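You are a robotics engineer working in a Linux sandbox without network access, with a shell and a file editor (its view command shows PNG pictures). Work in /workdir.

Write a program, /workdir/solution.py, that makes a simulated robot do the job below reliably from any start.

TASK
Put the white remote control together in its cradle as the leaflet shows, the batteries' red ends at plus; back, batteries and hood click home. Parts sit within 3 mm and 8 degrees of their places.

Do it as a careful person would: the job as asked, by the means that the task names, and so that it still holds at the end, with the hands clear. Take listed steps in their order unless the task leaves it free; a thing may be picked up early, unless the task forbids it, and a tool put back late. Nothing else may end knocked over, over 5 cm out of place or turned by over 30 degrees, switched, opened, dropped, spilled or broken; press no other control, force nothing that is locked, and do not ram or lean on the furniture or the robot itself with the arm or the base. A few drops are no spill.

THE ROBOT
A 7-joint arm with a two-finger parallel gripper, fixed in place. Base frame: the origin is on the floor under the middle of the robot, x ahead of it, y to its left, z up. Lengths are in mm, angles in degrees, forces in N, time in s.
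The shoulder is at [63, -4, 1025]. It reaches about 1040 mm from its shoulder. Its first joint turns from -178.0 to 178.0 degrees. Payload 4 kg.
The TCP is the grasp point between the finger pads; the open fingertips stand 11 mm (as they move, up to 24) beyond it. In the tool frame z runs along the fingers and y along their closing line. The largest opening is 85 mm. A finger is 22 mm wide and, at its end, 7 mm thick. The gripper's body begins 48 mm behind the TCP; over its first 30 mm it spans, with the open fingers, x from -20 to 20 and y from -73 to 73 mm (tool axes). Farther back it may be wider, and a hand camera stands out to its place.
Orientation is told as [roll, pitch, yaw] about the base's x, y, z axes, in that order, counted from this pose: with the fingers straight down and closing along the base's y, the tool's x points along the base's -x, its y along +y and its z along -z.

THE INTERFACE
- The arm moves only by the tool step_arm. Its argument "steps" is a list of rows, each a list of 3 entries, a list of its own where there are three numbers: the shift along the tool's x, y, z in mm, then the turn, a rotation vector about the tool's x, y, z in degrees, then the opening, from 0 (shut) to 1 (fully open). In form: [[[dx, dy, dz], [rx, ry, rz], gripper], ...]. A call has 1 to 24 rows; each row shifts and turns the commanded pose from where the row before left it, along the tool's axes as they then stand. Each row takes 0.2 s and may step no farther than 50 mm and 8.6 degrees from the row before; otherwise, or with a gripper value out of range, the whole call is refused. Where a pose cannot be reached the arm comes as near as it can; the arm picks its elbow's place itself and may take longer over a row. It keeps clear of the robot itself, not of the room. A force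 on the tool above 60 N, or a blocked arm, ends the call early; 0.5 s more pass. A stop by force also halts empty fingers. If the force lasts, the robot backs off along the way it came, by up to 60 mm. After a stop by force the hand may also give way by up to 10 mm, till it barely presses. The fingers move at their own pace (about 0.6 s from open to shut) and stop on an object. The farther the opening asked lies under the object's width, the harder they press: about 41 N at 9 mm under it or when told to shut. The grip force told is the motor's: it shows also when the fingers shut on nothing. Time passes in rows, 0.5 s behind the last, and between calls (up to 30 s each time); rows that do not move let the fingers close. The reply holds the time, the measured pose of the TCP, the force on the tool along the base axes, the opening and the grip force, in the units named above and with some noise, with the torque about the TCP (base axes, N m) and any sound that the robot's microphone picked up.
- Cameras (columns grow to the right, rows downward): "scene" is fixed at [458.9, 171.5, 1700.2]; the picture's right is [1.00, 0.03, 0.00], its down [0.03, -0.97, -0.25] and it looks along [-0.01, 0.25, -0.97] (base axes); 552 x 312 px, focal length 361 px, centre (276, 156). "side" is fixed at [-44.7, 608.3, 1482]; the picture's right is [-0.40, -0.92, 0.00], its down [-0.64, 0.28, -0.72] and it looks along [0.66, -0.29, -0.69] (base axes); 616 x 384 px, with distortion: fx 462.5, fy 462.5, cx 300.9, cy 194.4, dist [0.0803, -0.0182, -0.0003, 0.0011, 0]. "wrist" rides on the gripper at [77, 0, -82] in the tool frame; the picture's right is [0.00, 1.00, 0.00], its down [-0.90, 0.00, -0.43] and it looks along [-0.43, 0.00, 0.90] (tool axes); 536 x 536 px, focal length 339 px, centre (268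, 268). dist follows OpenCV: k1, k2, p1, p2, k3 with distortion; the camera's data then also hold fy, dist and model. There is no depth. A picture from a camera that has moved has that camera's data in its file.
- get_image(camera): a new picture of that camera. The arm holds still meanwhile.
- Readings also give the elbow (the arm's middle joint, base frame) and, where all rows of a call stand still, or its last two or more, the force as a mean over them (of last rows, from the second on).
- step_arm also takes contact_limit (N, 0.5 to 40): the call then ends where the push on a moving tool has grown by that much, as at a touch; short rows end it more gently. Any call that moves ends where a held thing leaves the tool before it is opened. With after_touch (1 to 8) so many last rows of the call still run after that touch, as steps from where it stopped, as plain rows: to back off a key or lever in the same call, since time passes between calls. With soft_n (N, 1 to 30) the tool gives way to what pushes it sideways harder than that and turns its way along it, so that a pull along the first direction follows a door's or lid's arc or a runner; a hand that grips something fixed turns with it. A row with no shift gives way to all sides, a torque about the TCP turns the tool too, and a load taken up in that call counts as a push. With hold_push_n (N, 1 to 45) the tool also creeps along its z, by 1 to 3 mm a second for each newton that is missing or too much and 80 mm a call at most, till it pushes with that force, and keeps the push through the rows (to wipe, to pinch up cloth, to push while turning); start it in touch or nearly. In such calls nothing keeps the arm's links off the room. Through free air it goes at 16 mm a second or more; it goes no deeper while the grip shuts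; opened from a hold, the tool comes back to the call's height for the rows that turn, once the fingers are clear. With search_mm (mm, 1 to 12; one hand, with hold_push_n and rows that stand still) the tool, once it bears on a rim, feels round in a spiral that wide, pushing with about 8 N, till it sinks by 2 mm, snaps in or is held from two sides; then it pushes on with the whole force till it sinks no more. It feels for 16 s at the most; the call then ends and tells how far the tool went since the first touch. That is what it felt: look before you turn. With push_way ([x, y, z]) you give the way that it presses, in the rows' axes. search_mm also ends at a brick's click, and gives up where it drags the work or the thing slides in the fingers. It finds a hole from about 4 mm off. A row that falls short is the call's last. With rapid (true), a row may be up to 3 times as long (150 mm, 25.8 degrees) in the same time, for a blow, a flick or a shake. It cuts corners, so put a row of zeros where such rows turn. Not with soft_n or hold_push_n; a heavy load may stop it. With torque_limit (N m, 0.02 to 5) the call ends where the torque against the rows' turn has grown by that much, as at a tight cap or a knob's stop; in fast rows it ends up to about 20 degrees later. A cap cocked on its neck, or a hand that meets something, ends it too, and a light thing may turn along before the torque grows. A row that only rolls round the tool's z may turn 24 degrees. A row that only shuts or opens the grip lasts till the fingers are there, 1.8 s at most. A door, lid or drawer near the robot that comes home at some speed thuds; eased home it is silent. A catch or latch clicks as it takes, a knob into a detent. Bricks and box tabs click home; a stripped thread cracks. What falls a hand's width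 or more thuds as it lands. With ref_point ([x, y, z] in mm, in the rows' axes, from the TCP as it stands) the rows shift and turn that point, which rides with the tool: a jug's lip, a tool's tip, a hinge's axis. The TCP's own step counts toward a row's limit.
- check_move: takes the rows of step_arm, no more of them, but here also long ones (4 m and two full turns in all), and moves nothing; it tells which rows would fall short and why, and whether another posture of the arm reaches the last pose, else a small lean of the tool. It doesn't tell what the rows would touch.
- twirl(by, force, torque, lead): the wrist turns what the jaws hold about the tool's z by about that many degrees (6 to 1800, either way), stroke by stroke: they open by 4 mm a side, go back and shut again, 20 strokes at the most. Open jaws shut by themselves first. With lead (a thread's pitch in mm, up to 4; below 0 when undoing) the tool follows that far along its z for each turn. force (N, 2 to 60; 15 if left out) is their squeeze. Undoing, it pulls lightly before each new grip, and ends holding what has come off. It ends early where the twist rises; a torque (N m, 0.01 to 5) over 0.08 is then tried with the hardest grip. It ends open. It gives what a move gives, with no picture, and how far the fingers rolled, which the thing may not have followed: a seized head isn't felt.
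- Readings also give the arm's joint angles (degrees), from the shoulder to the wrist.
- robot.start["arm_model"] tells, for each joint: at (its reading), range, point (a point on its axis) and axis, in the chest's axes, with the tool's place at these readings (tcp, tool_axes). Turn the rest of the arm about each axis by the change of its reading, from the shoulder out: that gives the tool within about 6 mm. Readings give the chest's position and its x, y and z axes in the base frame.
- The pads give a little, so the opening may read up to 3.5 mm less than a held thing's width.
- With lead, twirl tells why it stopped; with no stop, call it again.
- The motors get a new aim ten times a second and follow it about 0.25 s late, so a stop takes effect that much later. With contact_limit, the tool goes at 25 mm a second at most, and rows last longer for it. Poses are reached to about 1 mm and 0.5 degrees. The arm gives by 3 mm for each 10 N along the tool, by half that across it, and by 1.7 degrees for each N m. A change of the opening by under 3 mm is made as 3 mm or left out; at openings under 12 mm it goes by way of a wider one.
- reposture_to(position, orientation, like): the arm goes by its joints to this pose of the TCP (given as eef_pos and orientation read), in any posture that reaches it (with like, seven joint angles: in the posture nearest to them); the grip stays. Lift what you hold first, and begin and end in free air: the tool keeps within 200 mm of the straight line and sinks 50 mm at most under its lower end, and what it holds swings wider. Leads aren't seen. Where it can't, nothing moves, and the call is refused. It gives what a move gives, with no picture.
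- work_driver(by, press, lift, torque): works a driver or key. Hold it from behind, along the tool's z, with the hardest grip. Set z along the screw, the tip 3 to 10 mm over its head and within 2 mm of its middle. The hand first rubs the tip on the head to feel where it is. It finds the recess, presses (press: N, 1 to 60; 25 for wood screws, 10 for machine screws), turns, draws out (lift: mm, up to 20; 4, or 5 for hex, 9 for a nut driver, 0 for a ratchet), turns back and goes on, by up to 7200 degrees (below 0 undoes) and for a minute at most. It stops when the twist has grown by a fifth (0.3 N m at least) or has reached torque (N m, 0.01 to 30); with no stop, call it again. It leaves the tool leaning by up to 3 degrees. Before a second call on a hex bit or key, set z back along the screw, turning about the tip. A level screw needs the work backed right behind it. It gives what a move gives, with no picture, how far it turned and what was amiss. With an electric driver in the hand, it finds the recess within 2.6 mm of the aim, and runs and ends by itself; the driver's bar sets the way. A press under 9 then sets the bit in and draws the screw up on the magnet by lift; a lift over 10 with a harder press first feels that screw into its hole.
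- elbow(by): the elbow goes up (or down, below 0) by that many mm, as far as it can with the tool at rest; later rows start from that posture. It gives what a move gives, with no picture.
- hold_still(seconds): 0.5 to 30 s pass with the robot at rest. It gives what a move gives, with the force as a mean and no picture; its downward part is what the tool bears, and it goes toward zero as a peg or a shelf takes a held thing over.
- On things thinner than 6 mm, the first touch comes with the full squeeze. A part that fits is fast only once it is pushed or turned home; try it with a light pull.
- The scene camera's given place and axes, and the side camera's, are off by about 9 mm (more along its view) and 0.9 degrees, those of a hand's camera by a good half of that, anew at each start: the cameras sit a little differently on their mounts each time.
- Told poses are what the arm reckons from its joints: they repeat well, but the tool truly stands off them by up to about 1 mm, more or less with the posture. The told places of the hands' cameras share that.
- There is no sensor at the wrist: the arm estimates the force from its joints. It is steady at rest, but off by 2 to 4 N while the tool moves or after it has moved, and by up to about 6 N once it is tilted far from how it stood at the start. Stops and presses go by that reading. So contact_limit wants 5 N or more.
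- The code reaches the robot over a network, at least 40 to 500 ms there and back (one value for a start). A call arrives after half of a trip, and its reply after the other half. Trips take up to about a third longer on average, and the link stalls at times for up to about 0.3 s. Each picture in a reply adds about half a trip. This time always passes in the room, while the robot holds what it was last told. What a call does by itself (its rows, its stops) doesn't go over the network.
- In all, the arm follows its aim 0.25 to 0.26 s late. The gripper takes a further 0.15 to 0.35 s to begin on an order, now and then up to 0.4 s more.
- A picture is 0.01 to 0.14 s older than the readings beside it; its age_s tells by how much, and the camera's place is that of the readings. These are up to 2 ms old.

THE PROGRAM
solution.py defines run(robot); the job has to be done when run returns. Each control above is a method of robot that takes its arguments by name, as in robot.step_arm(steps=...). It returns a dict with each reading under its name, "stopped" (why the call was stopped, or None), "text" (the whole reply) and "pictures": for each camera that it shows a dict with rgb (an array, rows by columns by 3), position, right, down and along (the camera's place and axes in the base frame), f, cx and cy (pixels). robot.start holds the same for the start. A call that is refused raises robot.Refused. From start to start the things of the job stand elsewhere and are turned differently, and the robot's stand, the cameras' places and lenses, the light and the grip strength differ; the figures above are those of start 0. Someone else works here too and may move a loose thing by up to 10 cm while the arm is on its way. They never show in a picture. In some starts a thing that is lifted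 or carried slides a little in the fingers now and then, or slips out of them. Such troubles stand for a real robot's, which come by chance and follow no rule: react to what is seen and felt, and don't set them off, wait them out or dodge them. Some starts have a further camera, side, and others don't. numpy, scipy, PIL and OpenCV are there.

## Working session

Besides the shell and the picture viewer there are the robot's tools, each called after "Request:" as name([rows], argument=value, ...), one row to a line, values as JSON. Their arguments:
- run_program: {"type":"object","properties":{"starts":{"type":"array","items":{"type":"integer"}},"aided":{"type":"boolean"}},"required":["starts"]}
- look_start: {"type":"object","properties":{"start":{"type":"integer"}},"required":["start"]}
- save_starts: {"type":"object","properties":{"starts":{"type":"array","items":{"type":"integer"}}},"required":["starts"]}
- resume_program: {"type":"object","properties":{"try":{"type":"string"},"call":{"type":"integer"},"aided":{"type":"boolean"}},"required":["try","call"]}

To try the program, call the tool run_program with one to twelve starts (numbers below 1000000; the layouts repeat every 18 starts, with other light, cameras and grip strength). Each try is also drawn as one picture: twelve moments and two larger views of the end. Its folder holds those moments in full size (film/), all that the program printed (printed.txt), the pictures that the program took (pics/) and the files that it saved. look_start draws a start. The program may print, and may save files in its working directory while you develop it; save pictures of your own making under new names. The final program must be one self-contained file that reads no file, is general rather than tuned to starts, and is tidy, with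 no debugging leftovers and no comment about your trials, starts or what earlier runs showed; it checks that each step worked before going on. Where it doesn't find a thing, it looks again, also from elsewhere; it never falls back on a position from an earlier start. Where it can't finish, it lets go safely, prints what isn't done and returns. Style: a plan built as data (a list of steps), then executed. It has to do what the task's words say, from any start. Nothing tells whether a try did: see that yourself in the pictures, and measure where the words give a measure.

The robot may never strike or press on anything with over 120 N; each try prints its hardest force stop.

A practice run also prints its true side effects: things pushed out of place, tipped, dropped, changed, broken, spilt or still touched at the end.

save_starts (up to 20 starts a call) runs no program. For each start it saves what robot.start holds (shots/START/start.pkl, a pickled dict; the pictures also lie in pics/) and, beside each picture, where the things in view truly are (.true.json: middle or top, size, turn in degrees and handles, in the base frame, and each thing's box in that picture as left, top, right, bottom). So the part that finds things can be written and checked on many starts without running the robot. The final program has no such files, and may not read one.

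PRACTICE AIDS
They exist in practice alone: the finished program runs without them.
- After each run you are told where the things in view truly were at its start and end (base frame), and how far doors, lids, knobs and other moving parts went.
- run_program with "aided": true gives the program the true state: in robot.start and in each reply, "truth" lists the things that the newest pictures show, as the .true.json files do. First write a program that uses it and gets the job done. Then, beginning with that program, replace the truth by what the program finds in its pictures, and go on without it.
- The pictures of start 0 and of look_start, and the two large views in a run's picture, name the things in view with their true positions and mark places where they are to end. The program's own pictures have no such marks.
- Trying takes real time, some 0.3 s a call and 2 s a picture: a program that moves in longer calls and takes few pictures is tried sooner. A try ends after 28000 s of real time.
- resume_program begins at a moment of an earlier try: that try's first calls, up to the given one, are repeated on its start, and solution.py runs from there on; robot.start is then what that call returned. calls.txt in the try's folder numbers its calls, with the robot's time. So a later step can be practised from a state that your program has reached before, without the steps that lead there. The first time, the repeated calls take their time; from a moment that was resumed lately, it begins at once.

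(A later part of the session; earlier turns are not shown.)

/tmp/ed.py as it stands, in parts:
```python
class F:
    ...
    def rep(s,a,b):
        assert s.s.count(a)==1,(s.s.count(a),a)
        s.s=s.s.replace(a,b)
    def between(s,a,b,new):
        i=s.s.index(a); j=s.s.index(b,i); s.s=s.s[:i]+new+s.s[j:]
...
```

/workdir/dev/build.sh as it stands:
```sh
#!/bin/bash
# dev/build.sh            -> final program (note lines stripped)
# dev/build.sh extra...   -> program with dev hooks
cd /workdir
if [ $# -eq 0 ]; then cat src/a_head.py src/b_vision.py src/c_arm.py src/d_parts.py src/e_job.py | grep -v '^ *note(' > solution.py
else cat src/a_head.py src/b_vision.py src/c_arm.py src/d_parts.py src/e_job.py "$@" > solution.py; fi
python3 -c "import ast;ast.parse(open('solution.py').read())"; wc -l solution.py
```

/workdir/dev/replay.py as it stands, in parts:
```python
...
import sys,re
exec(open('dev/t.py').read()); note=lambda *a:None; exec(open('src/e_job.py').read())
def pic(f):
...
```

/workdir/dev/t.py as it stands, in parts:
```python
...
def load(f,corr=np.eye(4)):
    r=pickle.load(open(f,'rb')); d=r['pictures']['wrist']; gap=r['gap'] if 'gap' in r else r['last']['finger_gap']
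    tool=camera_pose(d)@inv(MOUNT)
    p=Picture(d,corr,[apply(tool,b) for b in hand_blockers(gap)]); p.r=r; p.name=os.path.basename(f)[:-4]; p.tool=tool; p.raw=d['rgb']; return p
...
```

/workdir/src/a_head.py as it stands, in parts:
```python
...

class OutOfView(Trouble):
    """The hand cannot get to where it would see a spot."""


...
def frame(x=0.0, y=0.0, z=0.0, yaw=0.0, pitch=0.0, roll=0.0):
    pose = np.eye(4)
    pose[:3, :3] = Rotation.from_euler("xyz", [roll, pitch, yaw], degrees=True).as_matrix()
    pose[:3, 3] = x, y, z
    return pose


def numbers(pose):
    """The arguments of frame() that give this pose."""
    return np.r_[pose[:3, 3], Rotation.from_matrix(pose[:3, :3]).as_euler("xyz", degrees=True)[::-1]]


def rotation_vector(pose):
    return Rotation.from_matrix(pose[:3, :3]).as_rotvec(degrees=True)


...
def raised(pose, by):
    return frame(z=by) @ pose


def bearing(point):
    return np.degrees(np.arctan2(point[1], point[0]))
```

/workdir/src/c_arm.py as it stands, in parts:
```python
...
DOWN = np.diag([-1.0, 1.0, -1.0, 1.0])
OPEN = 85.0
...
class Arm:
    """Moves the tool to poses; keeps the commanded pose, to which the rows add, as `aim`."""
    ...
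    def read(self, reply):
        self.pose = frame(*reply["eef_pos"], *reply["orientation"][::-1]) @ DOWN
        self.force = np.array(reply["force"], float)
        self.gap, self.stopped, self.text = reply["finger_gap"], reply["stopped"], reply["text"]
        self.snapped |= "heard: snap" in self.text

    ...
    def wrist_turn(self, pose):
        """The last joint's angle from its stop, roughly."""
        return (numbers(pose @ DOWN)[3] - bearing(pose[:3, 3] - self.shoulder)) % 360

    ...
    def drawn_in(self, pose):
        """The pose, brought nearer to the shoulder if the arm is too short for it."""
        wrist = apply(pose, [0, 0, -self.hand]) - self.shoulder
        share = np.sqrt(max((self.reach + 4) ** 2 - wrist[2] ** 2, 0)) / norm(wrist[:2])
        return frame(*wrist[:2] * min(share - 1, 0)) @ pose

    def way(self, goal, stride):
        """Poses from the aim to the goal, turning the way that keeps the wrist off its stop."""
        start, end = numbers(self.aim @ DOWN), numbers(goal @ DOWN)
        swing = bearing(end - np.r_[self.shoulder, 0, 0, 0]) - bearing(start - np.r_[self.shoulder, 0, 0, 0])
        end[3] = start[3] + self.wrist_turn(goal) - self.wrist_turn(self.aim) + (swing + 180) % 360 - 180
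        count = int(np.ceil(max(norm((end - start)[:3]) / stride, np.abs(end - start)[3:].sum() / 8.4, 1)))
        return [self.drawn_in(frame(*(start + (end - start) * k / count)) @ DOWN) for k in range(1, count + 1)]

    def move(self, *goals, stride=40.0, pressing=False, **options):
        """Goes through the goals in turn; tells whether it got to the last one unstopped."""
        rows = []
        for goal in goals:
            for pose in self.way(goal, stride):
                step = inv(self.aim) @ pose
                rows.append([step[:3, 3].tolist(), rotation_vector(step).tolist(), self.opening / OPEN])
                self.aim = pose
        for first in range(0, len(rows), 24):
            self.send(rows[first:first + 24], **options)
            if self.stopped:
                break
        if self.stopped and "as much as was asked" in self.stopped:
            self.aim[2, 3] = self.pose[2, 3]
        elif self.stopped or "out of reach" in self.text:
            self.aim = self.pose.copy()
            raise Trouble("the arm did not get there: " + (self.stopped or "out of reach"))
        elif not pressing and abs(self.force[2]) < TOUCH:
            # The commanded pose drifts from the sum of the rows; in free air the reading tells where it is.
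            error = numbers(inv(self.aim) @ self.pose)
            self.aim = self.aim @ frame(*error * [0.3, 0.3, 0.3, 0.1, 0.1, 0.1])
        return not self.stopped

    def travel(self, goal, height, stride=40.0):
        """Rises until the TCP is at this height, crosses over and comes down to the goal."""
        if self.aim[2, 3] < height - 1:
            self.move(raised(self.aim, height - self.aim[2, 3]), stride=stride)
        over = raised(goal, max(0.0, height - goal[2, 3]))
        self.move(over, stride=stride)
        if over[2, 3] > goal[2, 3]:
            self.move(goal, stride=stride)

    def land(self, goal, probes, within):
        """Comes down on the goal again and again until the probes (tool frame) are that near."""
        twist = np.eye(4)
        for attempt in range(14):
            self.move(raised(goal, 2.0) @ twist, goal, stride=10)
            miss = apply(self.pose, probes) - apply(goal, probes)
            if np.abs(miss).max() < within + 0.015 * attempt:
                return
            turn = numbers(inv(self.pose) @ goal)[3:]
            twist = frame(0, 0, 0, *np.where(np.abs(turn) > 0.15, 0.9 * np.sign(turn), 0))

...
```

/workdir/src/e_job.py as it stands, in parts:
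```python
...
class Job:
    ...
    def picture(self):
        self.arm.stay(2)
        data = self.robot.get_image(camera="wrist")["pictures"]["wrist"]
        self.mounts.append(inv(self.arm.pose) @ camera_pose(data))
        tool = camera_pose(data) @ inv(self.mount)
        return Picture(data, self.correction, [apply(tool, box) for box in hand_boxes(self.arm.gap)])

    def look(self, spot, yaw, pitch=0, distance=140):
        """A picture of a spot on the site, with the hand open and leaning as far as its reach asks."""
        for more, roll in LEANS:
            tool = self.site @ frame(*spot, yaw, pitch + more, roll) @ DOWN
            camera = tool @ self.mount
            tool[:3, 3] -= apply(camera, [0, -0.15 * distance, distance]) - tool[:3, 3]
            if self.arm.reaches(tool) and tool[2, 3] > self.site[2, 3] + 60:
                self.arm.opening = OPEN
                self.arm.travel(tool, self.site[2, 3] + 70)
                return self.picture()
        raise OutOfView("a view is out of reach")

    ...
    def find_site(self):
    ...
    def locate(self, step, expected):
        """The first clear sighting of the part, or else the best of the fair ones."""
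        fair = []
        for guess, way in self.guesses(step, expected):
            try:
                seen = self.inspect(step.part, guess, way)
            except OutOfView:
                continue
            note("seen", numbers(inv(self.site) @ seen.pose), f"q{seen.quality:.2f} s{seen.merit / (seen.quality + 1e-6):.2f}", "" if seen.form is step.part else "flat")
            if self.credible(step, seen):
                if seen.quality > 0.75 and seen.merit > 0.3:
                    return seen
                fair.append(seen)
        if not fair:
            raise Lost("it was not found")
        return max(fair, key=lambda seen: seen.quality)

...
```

View /workdir/runs/028_start1018/film.png

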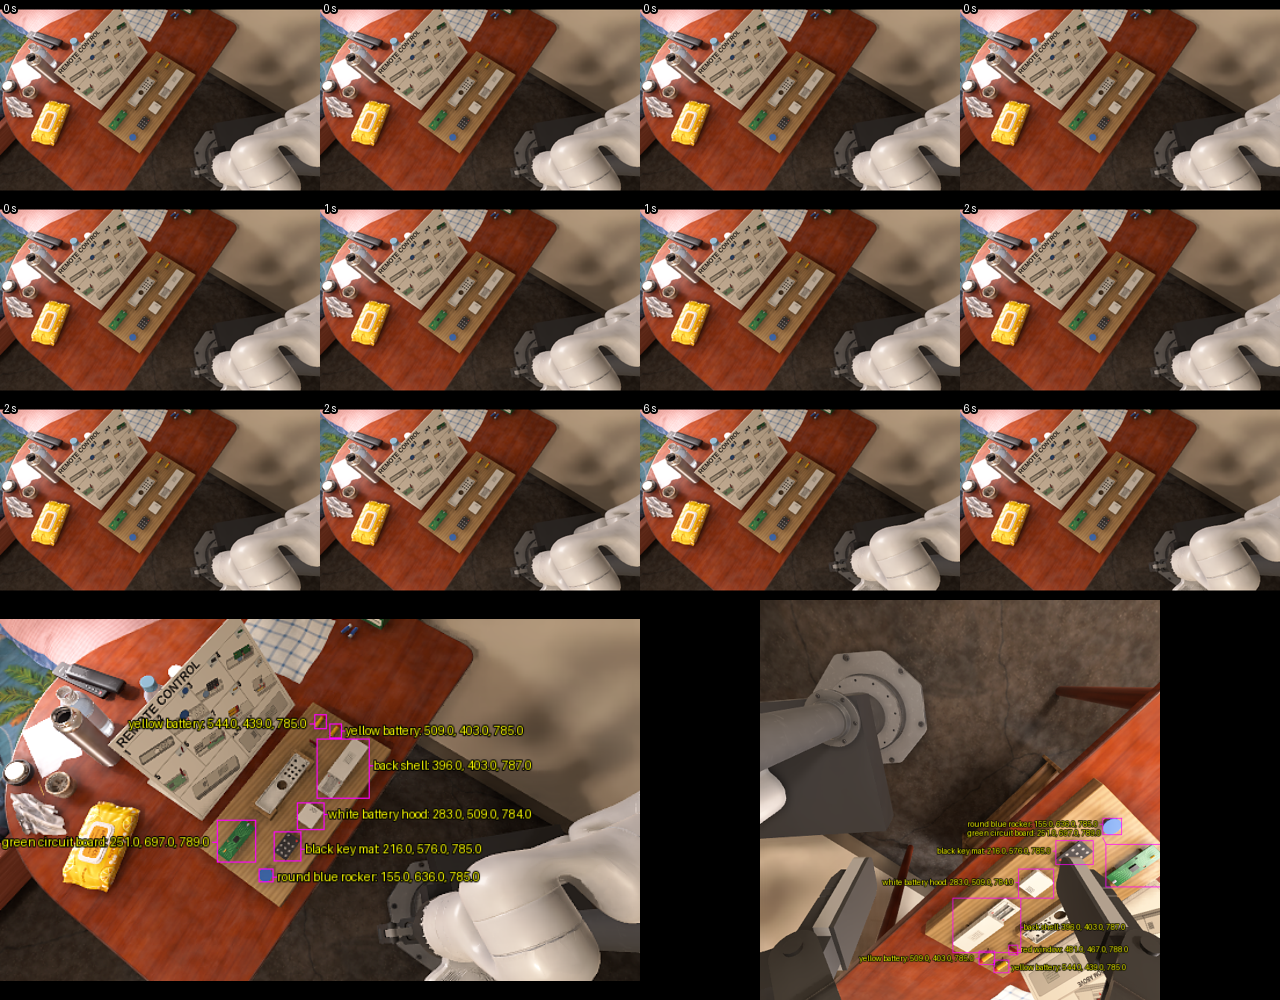

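```bash
cd /workdir && cat > /tmp/t1.py <<'E'
import pickle, numpy as np, sys
np.set_printoptions(suppress=True, precision=1, linewidth=200)
src=''.join(open(f'src/{n}.py').read() for n in ('a_head','b_vision','c_arm','d_parts','e_job'))
exec(src)
def note(*a): print(*a)
s=pickle.load(open('runs/028_start1018/start.pkl','rb'))
p=pickle.load(open('runs/028_start1018/p001.pkl','rb'))
class R:
    start=s
    class Refused(Exception): pass
    def get_image(self,camera): return p
    def step_arm(self,steps,**k):
        print(np.array([r[0]+r[1] for r in steps])); raise SystemExit
j=Job(R())
_w=Arm.way
def way(self,goal,stride):
    w=_w(self,goal,stride)
    print('site',numbers(j.site)); print('from',numbers(self.aim@DOWN), self.wrist_turn(self.aim),'to',numbers(goal@DOWN), self.wrist_turn(goal))
    return w
Arm.way=way
for c in s['pictures']: print(c, s['pictures'][c]['position'])
j.find_site()
E
python3 /tmp/t1.py; python3 - <<'E'
import pickle,glob
for i in range(18):
    s=pickle.load(open(f'/workdir/shots/{i}/start.pkl','rb'))
    print(i,s['eef_pos'],s['joint angles'],{c:s['pictures'][c]['position'] for c in s['pictures'] if c!='wrist'})
E
```

```text
scene [   4.9  523.7 1717.3]
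wrist [-105.6  375.1 1163.9]
side [ 392.8 -227.2 1358.5]
site [393.3 544.1 791.2 -46.2   0.    0. ]
from [ -28.7  374.8 1083.3    0.1   -0.1    0. ] 256.7708977526243 to [ 330.6  484.  1057.1 -136.2   15.     0. ] 163.00352855223034
[[-18.9   5.7   1.4  -0.    0.8   7.2]
 [-18.1   8.    1.2  -0.1   0.8   7.2]
 [-16.9  10.2   0.9  -0.2   0.8   7.2]
 [-15.5  12.3   0.8  -0.3   0.8   7.2]
 [-13.9  14.1   0.6  -0.4   0.8   7.2]
 [-12.1  15.7   0.6  -0.5   0.8   7.2]
 [-10.   17.1   0.6  -0.6   0.8   7.1]
 [ -7.8  18.2   0.6  -0.7   0.8   7.1]
 [ -5.5  19.    0.8  -0.8   0.8   7.1]
 [ -3.1  19.5   1.   -0.9   0.8   7.1]
 [ -0.7  19.8   1.3  -1.    0.8   7.1]
 [  1.7  19.7   1.7  -1.1   0.8   7.1]
 [  4.1  19.3   2.1  -1.2   0.8   7.1]
 [  6.4  18.6   2.6  -1.3   0.8   7.1]
 [  8.6  17.6   3.1  -1.4   0.8   7. ]
 [ 10.6  16.3   3.6  -1.5   0.8   7. ]
 [ 12.5  14.8   4.2  -1.6   0.8   7. ]
 [ 14.1  13.    4.8  -1.7   0.8   7. ]
 [ 15.5  11.1   5.4  -1.8   0.8   6.9]]
0 [367.6, 277.3, 1095.7] [34.8, 14.3, -9.4, 81.0, 2.3, 84.9, 135.9] {'scene': array([ 458.9,  171.5, 1700.2]), 'side': array([ -44.7,  608.3, 1482. ])}
1 [417.0, 193.9, 1073.7] [3.3, 16.1, -33.7, 85.3, 8.9, 81.3, 142.8] {'scene': array([ 216.7,  241.1, 1704.9]), 'side': array([-359.5,  549.7, 1785.6])}
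2 [467.1, 277.4, 1044.6] [24.4, 26.8, -16.1, 73.0, 7.2, 81.2, 140.0] {'scene': array([ 713.5,  364.7, 2025.2]), 'side': array([ 511.1, -369.3, 1369.6])}
3 [202.6, 317.5, 1099.9] [65.2, 4.8, -0.4, 91.5, 0.0, 83.6, 114.5] {'scene': array([ 310.6,  308.1, 1709.1]), 'side': array([-234.6,  569.9, 1442.2])}
4 [408.5, 211.6, 1113.8] [14.3, 14.3, -22.6, 78.7, 5.4, 88.0, 143.6] {'scene': array([ 439.2,  468.3, 1710.3]), 'side': array([-276.1,  516.7, 1394.7])}
5 [429.6, 220.1, 1083.4] [13.3, 18.1, -24.6, 79.6, 7.5, 83.9, 142.3] {'scene': array([  64.6,  333.6, 1692.5]), 'side': array([-640.8,  639. , 1523. ])}
6 [83.6, 366.9, 1081.3] [85.5, 7.8, -0.6, 91.5, 0.0, 80.7, 93.9] {'scene': array([ 148.1,  205.5, 1683.5]), 'side': array([-545.7,  810.1, 1652.6])}
7 [440.2, 59.1, 1088.5] [-42.9, 30.5, -84.7, 86.0, 30.4, 90.7, 139.5] {'scene': array([ 259.9,  235.9, 1720.6]), 'side': array([-160.2,  682.9, 1345.5])}
8 [181.9, 422.8, 1061.2] [73.9, 18.1, 0.1, 81.8, 0.1, 80.2, 106.3] {'scene': array([ 431.5,   23.2, 1666.3]), 'side': array([ 696.1,  735.2, 1565.9])}
9 [67.8, 369.9, 1092.6] [88.2, 7.9, -0.5, 89.3, 0.1, 82.7, 91.3] {'scene': array([ 235.4,   66.4, 1664. ]), 'side': array([ 515.1,  821.3, 1523.1])}
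10 [33.9, 374.7, 1099.1] [92.7, 8.6, -1.3, 87.3, 0.2, 84.0, 86.1] {'scene': array([ 335.5,  244.1, 1712.2]), 'side': array([-292.9,  564.4, 1488.2])}
11 [262.9, 335.6, 1052.1] [56.2, 11.9, -3.2, 91.9, 0.8, 76.1, 120.4] {'scene': array([  50.2,  484.9, 1682.2]), 'side': array([-536.3,  621.6, 1660.4])}
12 [350.1, 266.6, 1097.2] [36.2, 11.5, -7.8, 84.3, 1.6, 84.4, 136.0] {'scene': array([ 575.6,  372. , 1709.3]), 'side': array([ 595.7, -219.7, 1494. ])}
13 [48.2, 373.3, 1079.1] [91.6, 8.7, 0.0, 90.9, 0.0, 80.4, 88.4] {'scene': array([ 117.6,  497.4, 1725.1]), 'side': array([-523.7,  598.9, 1738.8])}
14 [80.9, 368.1, 1101.1] [85.0, 7.6, -1.8, 88.2, 0.2, 84.1, 93.2] {'scene': array([ 466.3,  515.3, 1755. ]), 'side': array([-179.3,  506.7, 1487.2])}
15 [434.1, 72.3, 1062.5] [-38.8, 23.6, -71.6, 90.7, 22.4, 82.0, 145.5] {'scene': array([ 284.2,  179.7, 1735.2]), 'side': array([-352.9,  596.6, 1858.7])}
16 [439.6, 155.2, 1052.4] [-12.4, 20.6, -48.8, 87.5, 15.7, 79.0, 142.4] {'scene': array([ 267.3,  375.4, 1723.6]), 'side': array([-363.8,  781.1, 1720.1])}
17 [486.6, 197.3, 1041.8] [1.4, 27.2, -37.8, 77.8, 16.4, 80.6, 141.1] {'scene': array([  30.1,  329.6, 1709.5]), 'side': array([-551.6,  532.4, 1721.6])}
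```

```bash
cd /workdir && python3 -c "
from PIL import Image
a=[Image.open(f'runs/028_start1018/pics/000_{c}.png').convert('RGB') for c in ('scene','side','wrist')]
W=sum(i.width for i in a); H=max(i.height for i in a); m=Image.new('RGB',(W,H)); x=0
for i in a: m.paste(i,(x,0)); x+=i.width
m.save('/tmp/m.png')"
```

```text
(no output)
```

View /tmp/m.png

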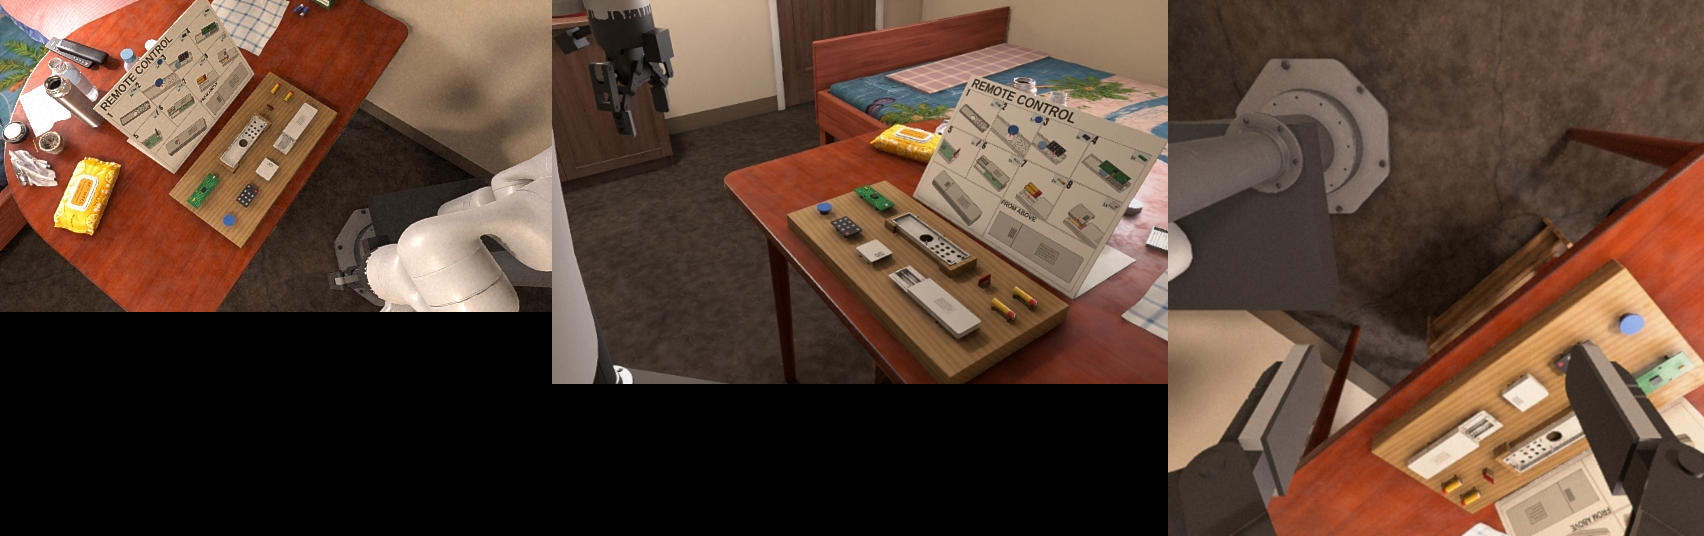

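```bash
cd /workdir && cat > /tmp/probe.py <<'E'

def note(*a): pass
def run(robot):
    np.set_printoptions(suppress=True, precision=1, linewidth=200)
    arm = Arm(robot)
    def chk(name, rows):
        try: r = robot.check_move(steps=rows); print(name, '->', r['text'][:420].replace('\n', ' | '), [k for k in r])
        except robot.Refused as e: print(name, 'refused', e)
    for name, d in dict(px=(-60,0,0), mx=(60,0,0), py=(0,60,0), my=(0,-60,0), up=(0,0,-60), dn=(0,0,60)).items():
        chk(name, [[list(d), [0,0,0], 1]])
    chk('yaw+', [[[0,0,0],[0,0,-30],1]]); chk('yaw-', [[[0,0,0],[0,0,30],1]])
    goal = frame(330.6, 484, 1057.1, -136.2, 15, 0) @ DOWN
    rows = []
    for pose in arm.way(goal, 40):
        step = inv(arm.aim) @ pose; arm.aim = pose
        rows.append([step[:3, 3].tolist(), rotation_vector(step).tolist(), 1])
    chk('way', rows)
    r = robot.step_arm(steps=rows); print(r['text'])
    try:
        r = robot.reposture_to(position=[330.6, 484, 1057.1], orientation=[0, 15, -136.2]); print(r['text'])
    except robot.Refused as e: print('refused', e)
    robot.get_image(camera='side'); robot.get_image(camera='scene')
E
dev/build.sh /tmp/probe.py
```

```text
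1218 solution.py
```

Request:
run_program(starts=[1018])

```text
start 1018: the program ran to its end; ended at 3 s after 13 calls; force stops 0; side effects: none; picture: runs/029_start1018/film.png
truly, at the start (base frame, mm): round blue rocker middle [155.0, 636.0, 785.0], turned -45.0 degrees; black key mat middle [216.0, 576.0, 785.0], turned -45.0 degrees; green circuit board middle [251.0, 697.0, 789.0], turned -45.0 degrees; red window middle [481.0, 467.0, 788.0], turned -45.0 degrees; back shell middle [396.0, 403.0, 787.0], turned -45.0 degrees; yellow battery middle [509.0, 403.0, 785.0], turned -45.0 degrees; yellow battery middle [544.0, 439.0, 785.0], turned -45.0 degrees; white battery hood middle [283.0, 509.0, 784.0], turned -45.0 degrees
truly, at the end (base frame, mm): round blue rocker middle [155.0, 636.0, 785.0], turned -45.0 degrees; black key mat middle [216.0, 576.0, 785.0], turned -45.0 degrees; green circuit board middle [251.0, 697.0, 789.0], turned -45.0 degrees; red window middle [481.0, 467.0, 788.0], turned -45.0 degrees; back shell middle [396.0, 403.0, 787.0], turned -45.0 degrees; yellow battery middle [509.0, 403.0, 785.0], turned -45.0 degrees; yellow battery middle [544.0, 439.0, 785.0], turned -45.0 degrees; white battery hood middle [283.0, 509.0, 784.0], turned -45.0 degrees
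n reach ['stopped', 'text', 'every row is in reach', 'pictures']
mx -> would fall short: row 1 (row 1: the arm would meet the robot's body; short by 57.0 mm and 0.0 degrees; another posture of the arm reaches the last pose) ['stopped', 'text', 'would fall short', 'pictures']
py -> would fall short: row 1 (row 1: the arm would meet the robot's body; short by 56.0 mm and 0.0 degrees; another posture of the arm reaches the last pose) ['stopped', 'text', 'would fall short', 'pictures']
my -> would fall short: row 1 (row 1: the arm would meet the robot's body; short by 50.0 mm and 0.0 degrees; another posture of the arm reaches the last pose) ['stopped', 'text', 'would fall short', 'pictures']
up -> would fall short: row 1 (row 1: the arm would meet the robot's body; short by 52.0 mm and 0.0 degrees; another posture of the arm reaches the last pose) ['stopped', 'text', 'would fall short', 'pictures']
dn -> every row is in reach ['stopped', 'text', 'every row is in reach', 'pictures']
yaw+ -> every row is in reach ['stopped', 'text', 'every row is in reach', 'pictures']
yaw- -> every row is in reach ['stopped', 'text', 'every row is in reach', 'pictures']
way -> would fall short: row 2 (row 2: the arm would meet the robot's body; short by 20.0 mm and 7.0 degrees; another posture of the arm reaches the last pose) ['stopped', 'text', 'would fall short', 'pictures']
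time: 1.6
eef_pos: [-28.5, 374.8, 1083.4]
orientation: [0.0, -0.1, 0.1]
force: [-0.6, -0.3, 1.4]
torque: [-0.07, -0.09, -0.11]
finger_gap: 85.2
grip_force: 0.0
joint angles: [86.3, 11.4, -20.9, 87.7, 4.1, 81.8, 72.6]
elbow: [71.1, 79.9, 1438.0]
out of reach, approached as far as the arm can: row 2 (row 2: the arm would meet the robot's body; short by 20.0 mm and 7.0 degrees)
joints allow a turn about the tool's z of: [10.0, -20.0]
chest position: [0.1, -0.0, 1024.9]
chest axes: [[1.0, 0.0, 0.0], [0.0, 1.0, 0.0], [0.0, 0.0, 1.0]]
stops so far: 1
stopped in row 2: the arm was blocked (arm near the robot's body); the commanded pose is now the measured one
time: 3.0
eef_pos: [-29.9, 373.7, 1079.0]
orientation: [-1.3, 0.5, -3.4]
force: [0.5, 0.1, 0.5]
torque: [-0.03, 0.07, -0.1]
finger_gap: 85.2
grip_force: 0.1
joint angles: [86.3, 12.1, -20.7, 87.6, 3.4, 82.1, 69.5]
elbow: [71.0, 86.0, 1436.9]
chest position: [0.1, -0.0, 1024.9]
chest axes: [[1.0, 0.0, 0.0], [0.0, 1.0, 0.0], [0.0, 0.0, 1.0]]
stops so far: 2
stopped: the arm was blocked (arm near the robot's body); the commanded pose is now the measured one
```

```bash
cd /workdir && ls runs/029_start1018/pics; cat > /tmp/probe.py <<'E'

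def note(*a): pass
def run(robot):
    np.set_printoptions(suppress=True, precision=1, linewidth=200)
    arm = Arm(robot)
    def rows_to(*goals):
        aim = arm.aim.copy(); rows = []
        for pose in goals:
            step = inv(aim) @ pose; aim = pose
            rows.append([step[:3, 3].tolist(), rotation_vector(step).tolist(), 1])
        return rows
    def chk(name, *goals):
        try: r = robot.check_move(steps=rows_to(*goals)); print(name, '->', r['text'][:150].replace('\n', ' | ').replace("would fall short", "short").replace("the arm would meet the robot's body", "BODY"))
        except robot.Refused as e: print(name, 'refused', e)
    a = arm.aim
    chk('x200', frame(200) @ a); chk('x100,y100', frame(100, 100) @ a); chk('z-100', frame(z=-100) @ a)
    chk('x60 then yaw', frame(60) @ a, frame(60) @ a @ frame(yaw=90))
    chk('x20 yaw7', frame(20) @ a @ frame(yaw=7))
    chk('x20 y6', frame(20, 6) @ a)
    chk('x40 y12', frame(40, 12) @ a)
    arm.move(frame(150) @ a); print(arm.text)
    robot.get_image(camera='scene')
    arm.move(frame(330, 300, 1200, -90) @ DOWN); print(arm.text)
    for pitch in (45, 80):
        try:
            arm.move(frame(450, 450, 1200, 45, pitch) @ DOWN); print(arm.text)
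        except Trouble as t: print(t)
        robot.get_image(camera='wrist')
    robot.get_image(camera='side'); robot.get_image(camera='scene')
E
dev/build.sh /tmp/probe.py
```

```text
000_scene.json
000_scene.png
000_side.json
000_side.png
000_wrist.json
000_wrist.png
012_side.json
012_side.png
013_scene.json
013_scene.png
1225 solution.py
```

Request:
run_program(starts=[1018])

```text
start 1018: the program ran to its end; ended at 10 s after 16 calls; force stops 0; side effects: none; picture: runs/030_start1018/film.png
truly, at the start (base frame, mm): round blue rocker middle [155.0, 636.0, 785.0], turned -45.0 degrees; black key mat middle [216.0, 576.0, 785.0], turned -45.0 degrees; green circuit board middle [251.0, 697.0, 789.0], turned -45.0 degrees; red window middle [481.0, 467.0, 788.0], turned -45.0 degrees; back shell middle [396.0, 403.0, 787.0], turned -45.0 degrees; yellow battery middle [509.0, 403.0, 785.0], turned -45.0 degrees; yellow battery middle [544.0, 439.0, 785.0], turned -45.0 degrees; white battery hood middle [283.0, 509.0, 784.0], turned -45.0 degrees
truly, at the end (base frame, mm): round blue rocker middle [155.0, 636.0, 785.0], turned -45.0 degrees; black key mat middle [216.0, 576.0, 785.0], turned -45.0 degrees; green circuit board middle [251.0, 697.0, 789.0], turned -45.0 degrees; red window middle [481.0, 467.0, 788.0], turned -45.0 degrees; back shell middle [396.0, 403.0, 787.0], turned -45.0 degrees; yellow battery middle [509.0, 403.0, 785.0], turned -45.0 degrees; yellow battery middle [544.0, 439.0, 785.0], turned -45.0 degrees; white battery hood middle [283.0, 509.0, 784.0], turned -45.0 degrees
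x200 -> every row is in reach
x100,y100 -> short: row 1 (row 1: BODY; short by 137.0 mm and 0.0 degrees; another posture of the arm reaches the last po
z-100 -> every row is in reach
x60 then yaw -> every row is in reach
x20 yaw7 -> every row is in reach
x20 y6 -> every row is in reach
x40 y12 -> short: row 1 (row 1: BODY; short by 31.0 mm and 0.0 degrees; another posture of the arm reaches the last pos
time: 2.0
eef_pos: [121.7, 374.2, 1083.5]
orientation: [0.0, 0.2, 0.1]
force: [-0.6, 0.1, 0.6]
torque: [-0.09, -0.1, -0.03]
finger_gap: 85.2
grip_force: 0.0
joint angles: [68.4, 10.1, -14.5, 88.8, 2.4, 81.5, 97.0]
elbow: [91.9, 65.1, 1438.9]
joints allow a turn about the tool's z of: [280.0, -80.0]
chest position: [0.1, -0.0, 1024.9]
chest axes: [[1.0, 0.0, 0.0], [0.0, 1.0, 0.0], [0.0, 0.0, 1.0]]
time: 5.1
eef_pos: [330.4, 299.3, 1199.5]
orientation: [0.1, 0.0, -90.1]
force: [0.5, -0.7, 1.3]
torque: [0.11, -0.02, -0.16]
finger_gap: 85.2
grip_force: 0.0
joint angles: [54.3, 13.3, 9.3, 63.0, -2.1, 103.8, 44.2]
elbow: [122.1, 76.0, 1434.1]
joints allow a turn about the tool's z of: [230.0, -140.0]
chest position: [0.1, -0.0, 1024.9]
chest axes: [[1.0, 0.0, 0.0], [0.0, 1.0, 0.0], [0.0, 0.0, 1.0]]
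the arm did not get there: out of reach
the arm did not get there: out of reach
```

```bash
cd /workdir && ls runs/030_start1018/pics/*.png; python3 -c "
from PIL import Image
import glob
fs=sorted(glob.glob('runs/030_start1018/pics/0*.png'))[3:]
a=[Image.open(f).convert('RGB') for f in fs]
m=Image.new('RGB',(1800,1000)); x=y=0
for i in a:
    if x+i.width>1800: x=0;y+=540
    m.paste(i,(x,y)); x+=i.width
m.save('/tmp/m.png')"
```

```text
runs/030_start1018/pics/000_scene.png
runs/030_start1018/pics/000_side.png
runs/030_start1018/pics/000_wrist.png
runs/030_start1018/pics/009_scene.png
runs/030_start1018/pics/013_wrist.png
runs/030_start1018/pics/015_wrist.png
runs/030_start1018/pics/016_side.png
runs/030_start1018/pics/017_scene.png
```

View /tmp/m.png

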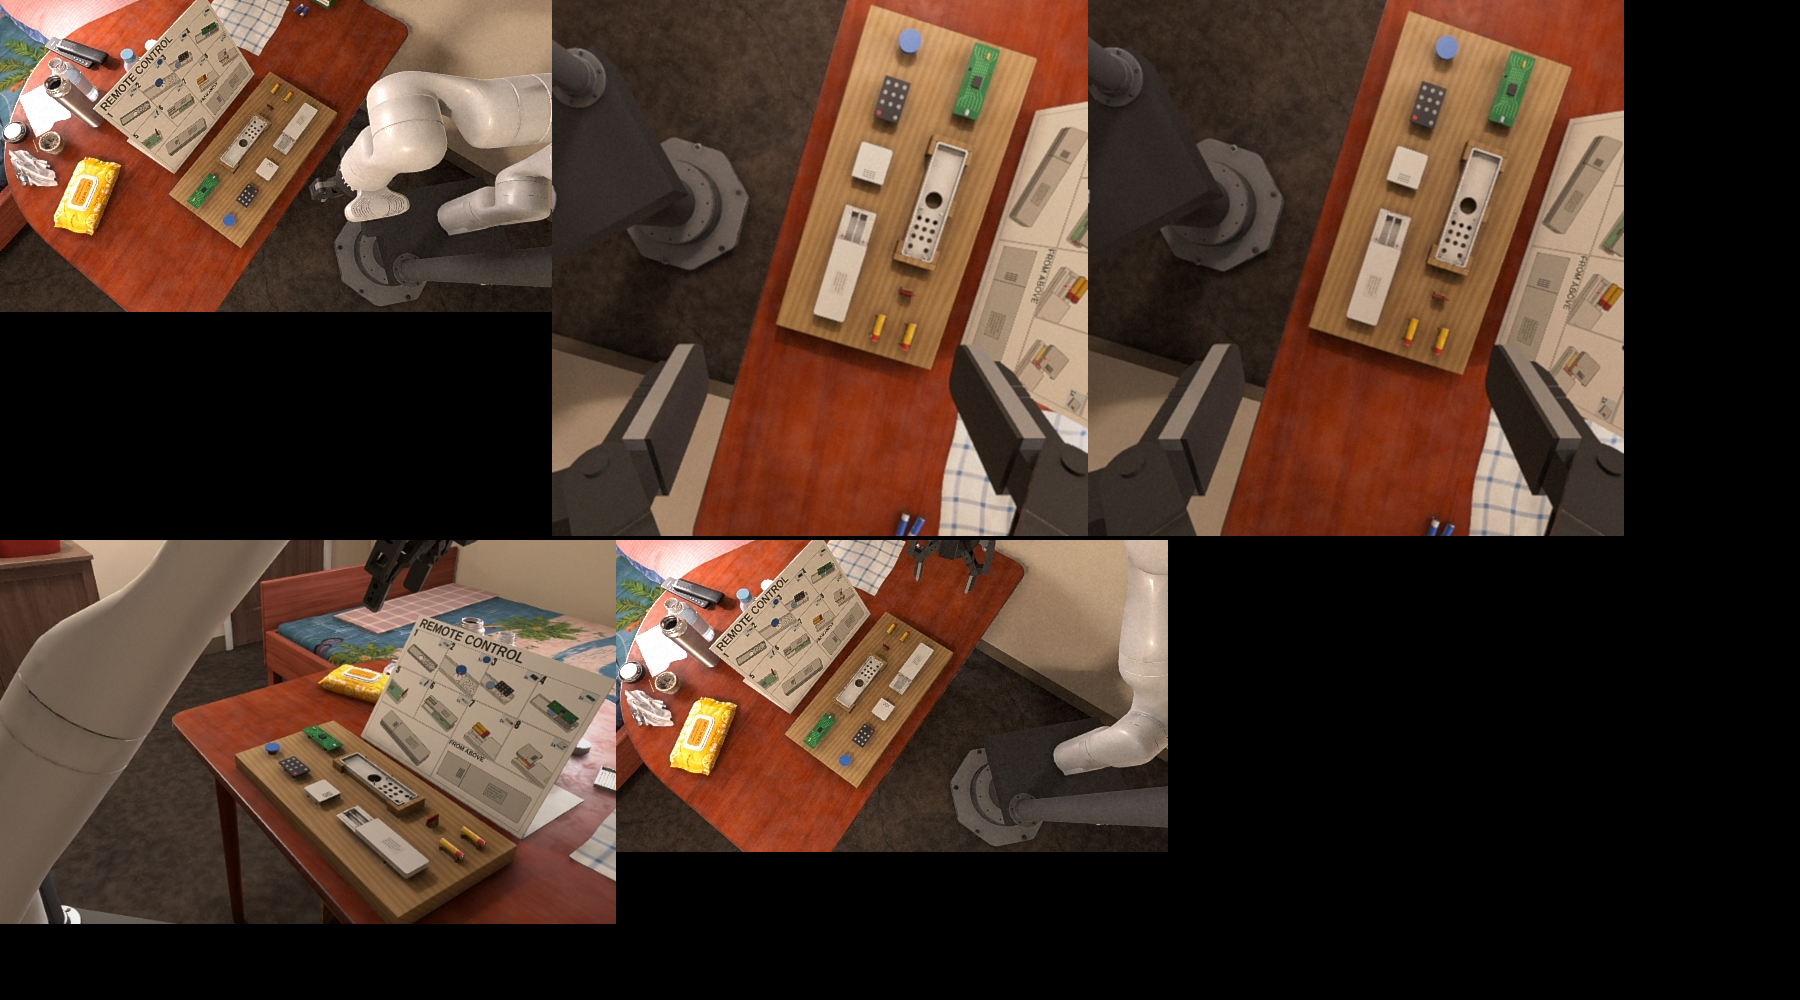

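```bash
cd /workdir && cat /tmp/ed.py; cp -r src /tmp/src_v028; python3 - <<'E'
exec(open('/tmp/ed.py').read())
with F('a_head.py') as f:
    f.rep('''class OutOfView(Trouble):
    """The hand cannot get to where it would see a spot."""''','''class OutOfReach(Trouble):
    """The hand cannot get to where it is needed."""''')
with F('c_arm.py') as f:
    f.between('    def way(self, goal, stride):','        for first in range(0, len(rows), 24):','''    def way(self, here, goal, stride, turn):
        """Poses from here to the goal, turning the way that keeps the wrist off its stop."""
        start, end = numbers(here @ DOWN), numbers(goal @ DOWN)
        swing = bearing(goal[:3, 3] - self.shoulder) - bearing(here[:3, 3] - self.shoulder)
        end[3] = start[3] + self.wrist_turn(goal) - self.wrist_turn(here) + (swing + 180) % 360 - 180
        count = int(np.ceil(max(norm((end - start)[:3]) / stride, np.abs(end - start)[3:].sum() / turn, 1)))
        return [self.drawn_in(frame(*(start + (end - start) * k / count)) @ DOWN) for k in range(1, count + 1)]

    def rows(self, goals, stride, turn):
        """The rows that lead from the aim through the goals, and the pose at which they end."""
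        rows, here = [], self.aim
        for goal in goals:
            for pose in self.way(here, goal, stride, turn):
                step, here = inv(here) @ pose, pose
                rows.append([step[:3, 3].tolist(), rotation_vector(step).tolist(), self.opening / OPEN])
        return rows, here

    def can_move(self, *goals):
        return "fall short" not in self.robot.check_move(steps=self.rows(goals, 300, 30)[0])["text"]

    def move(self, *goals, stride=40.0, pressing=False, **options):
        """Goes through the goals in turn; tells whether it got to the last one unstopped."""
        rows, self.aim = self.rows(goals, stride, 8.4)
''')
    f.between('    def travel(self','    def land(','''    def travel(self, goal, height, stride=40.0):
        """Rises until the TCP is at this height, crosses over and comes down to the goal.
        Where the straight way would meet the robot's body, it goes round a corner."""
        up, over = (raised(pose, max(0.0, height - pose[2, 3])) for pose in (self.aim, goal))
        x, y, _ = (over - up)[:3, 3]
        for corner in (up, frame(x=x) @ up, frame(y=y) @ up):
            route = [self.aim, up, corner, over, goal]
            route = [pose for last, pose in zip(route, route[1:]) if pose is over or norm(pose - last) > 0.01]
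            if self.can_move(*route):
                for pose in route:
                    self.move(pose, stride=stride)
                return
        raise OutOfReach("the arm finds no way there")

''')
with F('e_job.py') as f:
    f.rep('''                self.arm.travel(tool, self.site[2, 3] + 70)
                return self.picture()
        raise OutOfView("a view is out of reach")''','''                with suppress(OutOfReach):
                    self.arm.travel(tool, self.site[2, 3] + 70)
                    return self.picture()
        raise OutOfReach("a view is out of reach")''')
    f.rep('except OutOfView:','except OutOfReach:')
E
sed -n '/def way/,/def land/p' src/c_arm.py
```

```text
class F:
    def __init__(s,p): s.p='/workdir/src/'+p; s.s=open(s.p).read()
    def rep(s,a,b):
        assert s.s.count(a)==1,(s.s.count(a),a)
        s.s=s.s.replace(a,b)
    def between(s,a,b,new):
        i=s.s.index(a); j=s.s.index(b,i); s.s=s.s[:i]+new+s.s[j:]
    def __enter__(s): return s
    def __exit__(s,e,*a):
        if e is None: open(s.p,'w').write(s.s)
    def way(self, here, goal, stride, turn):
        """Poses from here to the goal, turning the way that keeps the wrist off its stop."""
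        start, end = numbers(here @ DOWN), numbers(goal @ DOWN)
        swing = bearing(goal[:3, 3] - self.shoulder) - bearing(here[:3, 3] - self.shoulder)
        end[3] = start[3] + self.wrist_turn(goal) - self.wrist_turn(here) + (swing + 180) % 360 - 180
        count = int(np.ceil(max(norm((end - start)[:3]) / stride, np.abs(end - start)[3:].sum() / turn, 1)))
        return [self.drawn_in(frame(*(start + (end - start) * k / count)) @ DOWN) for k in range(1, count + 1)]

    def rows(self, goals, stride, turn):
        """The rows that lead from the aim through the goals, and the pose at which they end."""
        rows, here = [], self.aim
        for goal in goals:
            for pose in self.way(here, goal, stride, turn):
                step, here = inv(here) @ pose, pose
                rows.append([step[:3, 3].tolist(), rotation_vector(step).tolist(), self.opening / OPEN])
        return rows, here

    def can_move(self, *goals):
        return "fall short" not in self.robot.check_move(steps=self.rows(goals, 300, 30)[0])["text"]

    def move(self, *goals, stride=40.0, pressing=False, **options):
        """Goes through the goals in turn; tells whether it got to the last one unstopped."""
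        rows, self.aim = self.rows(goals, stride, 8.4)
        for first in range(0, len(rows), 24):
            self.send(rows[first:first + 24], **options)
            if self.stopped:
                break
        if self.stopped and "as much as was asked" in self.stopped:
            self.aim[2, 3] = self.pose[2, 3]
        elif self.stopped or "out of reach" in self.text:
            self.aim = self.pose.copy()
            raise Trouble("the arm did not get there: " + (self.stopped or "out of reach"))
        elif not pressing and abs(self.force[2]) < TOUCH:
            # The commanded pose drifts from the sum of the rows; in free air the reading tells where it is.
            error = numbers(inv(self.aim) @ self.pose)
            self.aim = self.aim @ frame(*error * [0.3, 0.3, 0.3, 0.1, 0.1, 0.1])
        return not self.stopped

    def travel(self, goal, height, stride=40.0):
        """Rises until the TCP is at this height, crosses over and comes down to the goal.
        Where the straight way would meet the robot's body, it goes round a corner."""
        up, over = (raised(pose, max(0.0, height - pose[2, 3])) for pose in (self.aim, goal))
        x, y, _ = (over - up)[:3, 3]
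        for corner in (up, frame(x=x) @ up, frame(y=y) @ up):
            route = [self.aim, up, corner, over, goal]
            route = [pose for last, pose in zip(route, route[1:]) if pose is over or norm(pose - last) > 0.01]
            if self.can_move(*route):
                for pose in route:
                    self.move(pose, stride=stride)
                return
        raise OutOfReach("the arm finds no way there")

    def land(self, goal, probes, within):
```

```bash
cd /workdir && for s in 1013 1017; do echo "--- $s"; awk '/== key/{exit} /DROP/{p=1} p' runs/028_start$s/log.txt | grep -v cand | grep -E "T round|seen|TROUBLE|grip|down|LOST|nudged" | cut -c1-130 | head -32; done
```

```text
--- 1013
[65|93] TROUBLE forced
[70|99]       T round blue rocker [-57.  -55.5   2.4] yaw 34.00 tilt 180 [-0.6  5.4]
[79|112] seen [-57.21 -55.61   2.7  -90.     1.43  -0.26] q1.00 s1.00 
[87|124] grip [-0.52  0.25  1.95  0.05  0.07 -0.23] 28.50
[87|124] TROUBLE the fingers did not close on it
[93|131]       T round blue rocker [-62.  -56.2   2.4] yaw 33.00 tilt 180 [-0.6  5.4]
[102|144] seen [-61.78 -56.1    2.24 -90.     1.36   0.03] q1.00 s1.00 
[111|161] grip [-0.78 -0.09  2.25  0.16  0.14 -0.13] 27.50
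[111|161] TROUBLE the fingers did not close on it
[126|182] seen [-61.58 -55.73   3.14 -90.     1.19  -0.56] q1.00 s1.00 
[137|198] grip [-0.63 -0.13  2.2  -0.24  0.09 -0.11] 28.50
[137|198] TROUBLE the fingers did not close on it
[152|219] seen [-61.63 -56.2    1.8  -90.     1.23  -0.06] q1.00 s1.00 
[165|237] grip [-0.66  0.08  2.21  0.06  0.17  0.06] 28.20
[165|237] TROUBLE the fingers did not close on it
[171|245]       T round blue rocker [-59.1 -56.2   2.4] yaw 34.00 tilt 180 [-0.6  5.4]
[180|259] seen [-59.38 -55.97   2.66 -90.     1.13  -0.24] q1.00 s1.00 
[183|266] TROUBLE the fingers met something on their way down
[198|288] seen [-59.38 -55.9    2.7  -90.     1.42  -0.41] q1.00 s1.00 
[212|308] grip [-0.83 -0.39  2.18 -0.05  0.08  0.11] 27.50
[212|308] TROUBLE the fingers did not close on it
[218|315]       T round blue rocker [-55.6 -56.9   2.4] yaw 33.00 tilt 180 [-0.6  5.4]
[222|321]       T round blue rocker [ -0.4 -48.4   2.4] yaw 35.00 tilt 180 [-0.6  5.4]
[227|328] seen [-55.7  -56.     6.25 -90.     0.     0.  ] q0.00 s0.00 
[237|341] seen [-55.4 -55.6   8.8 -90.    0.    0. ] q0.00 s0.00 
[250|360] seen [ -0.82 -47.97   2.44 -90.     1.37  -0.14] q1.00 s1.00 
[263|378] grip [-0.46 -0.09  2.1  -0.04  0.03  0.04] 28.50
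[263|378] TROUBLE the fingers did not close on it
[269|385]       T round blue rocker [  3.8 -48.4   2.4] yaw 34.00 tilt 180 [-0.6  5.4]
[278|398] seen [  3.46 -48.4    2.47 -90.     1.07  -0.51] q1.00 s1.00 
[287|412] grip [-0.41 -0.48  2.19 -0.04  0.21  0.01] 28.50
[287|412] TROUBLE the fingers did not close on it
--- 1017
[66|77] TROUBLE forced
[71|82]       T round blue rocker [-70.2 -60.4   2.4] yaw 6.00 tilt 180 [-0.6  5.4]
[80|92] seen [-70.44 -61.03   2.74 -90.     1.3   -0.63] q1.00 s1.00 
[90|110] grip [-0.58 -0.05  2.05 -0.01 -0.04 -0.11] 27.60
[90|110] TROUBLE the fingers did not close on it
[105|127] seen [-70.87 -61.28   3.35 -90.     1.68  -0.67] q1.00 s1.00 
[119|144] grip [-1.52  0.4   1.74 -0.01  0.01 -0.06] 28.00
[119|144] TROUBLE the fingers did not close on it
[125|151]       T round blue rocker [-72.3 -61.2   2.4] yaw 5.00 tilt 180 [-0.6  5.4]
[134|162] seen [-72.84 -61.85   2.61 -90.     1.36  -0.34] q1.00 s1.00 
[142|172] grip [-0.2  -0.46  2.02 -0.12  0.14  0.14] 28.00
[142|172] TROUBLE the fingers did not close on it
[157|190] seen [-71.28 -61.16   2.92 -90.     1.27  -0.62] q1.00 s1.00 
[167|202] grip [-0.26  0.27  2.14  0.09  0.19  0.01] 28.40
[167|202] TROUBLE the fingers did not close on it
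[182|220] seen [-72.14 -61.16   2.63 -90.     1.33  -0.31] q1.00 s1.00 
[186|227] TROUBLE the fingers met something on their way down
[201|246] seen [-72.03 -61.04   3.26 -90.     1.34  -0.68] q1.00 s1.00 
[218|266] TROUBLE the part slipped out of the fingers
[233|283] seen [-73.26 -61.08   2.8  -90.     1.08  -0.82] q1.00 s1.00 
[237|292] TROUBLE the fingers met something on their way down
[243|300]       T round blue rocker [-128.9  -39.9    2.4] yaw 6.00 tilt 180 [-0.6  5.4]
[252|311] seen [-129.5   -40.52    2.56  -90.      1.19   -0.45] q1.00 s1.00 
[262|324] grip [-0.57  0.44  2.26 -0.01  0.35 -0.  ] 25.60
[262|324] TROUBLE the fingers did not close on it
[277|342] seen [-129.67  -39.86    3.45  -90.      1.42   -0.44] q1.00 s1.00 
[292|359] grip [-0.51  0.13  2.09 -0.02 -0.02  0.03] 27.60
[292|359] TROUBLE the fingers did not close on it
[298|366]       T round blue rocker [-133.1  -39.9    2.4] yaw 6.00 tilt 180 [-0.6  5.4]
[307|377] seen [-133.21  -40.1     2.79  -90.      1.1    -0.52] q1.00 s1.00 
[318|392] grip [-1.11 -0.55  2.02 -0.01  0.29 -0.3 ] 28.00
[318|392] TROUBLE the fingers did not close on it
```

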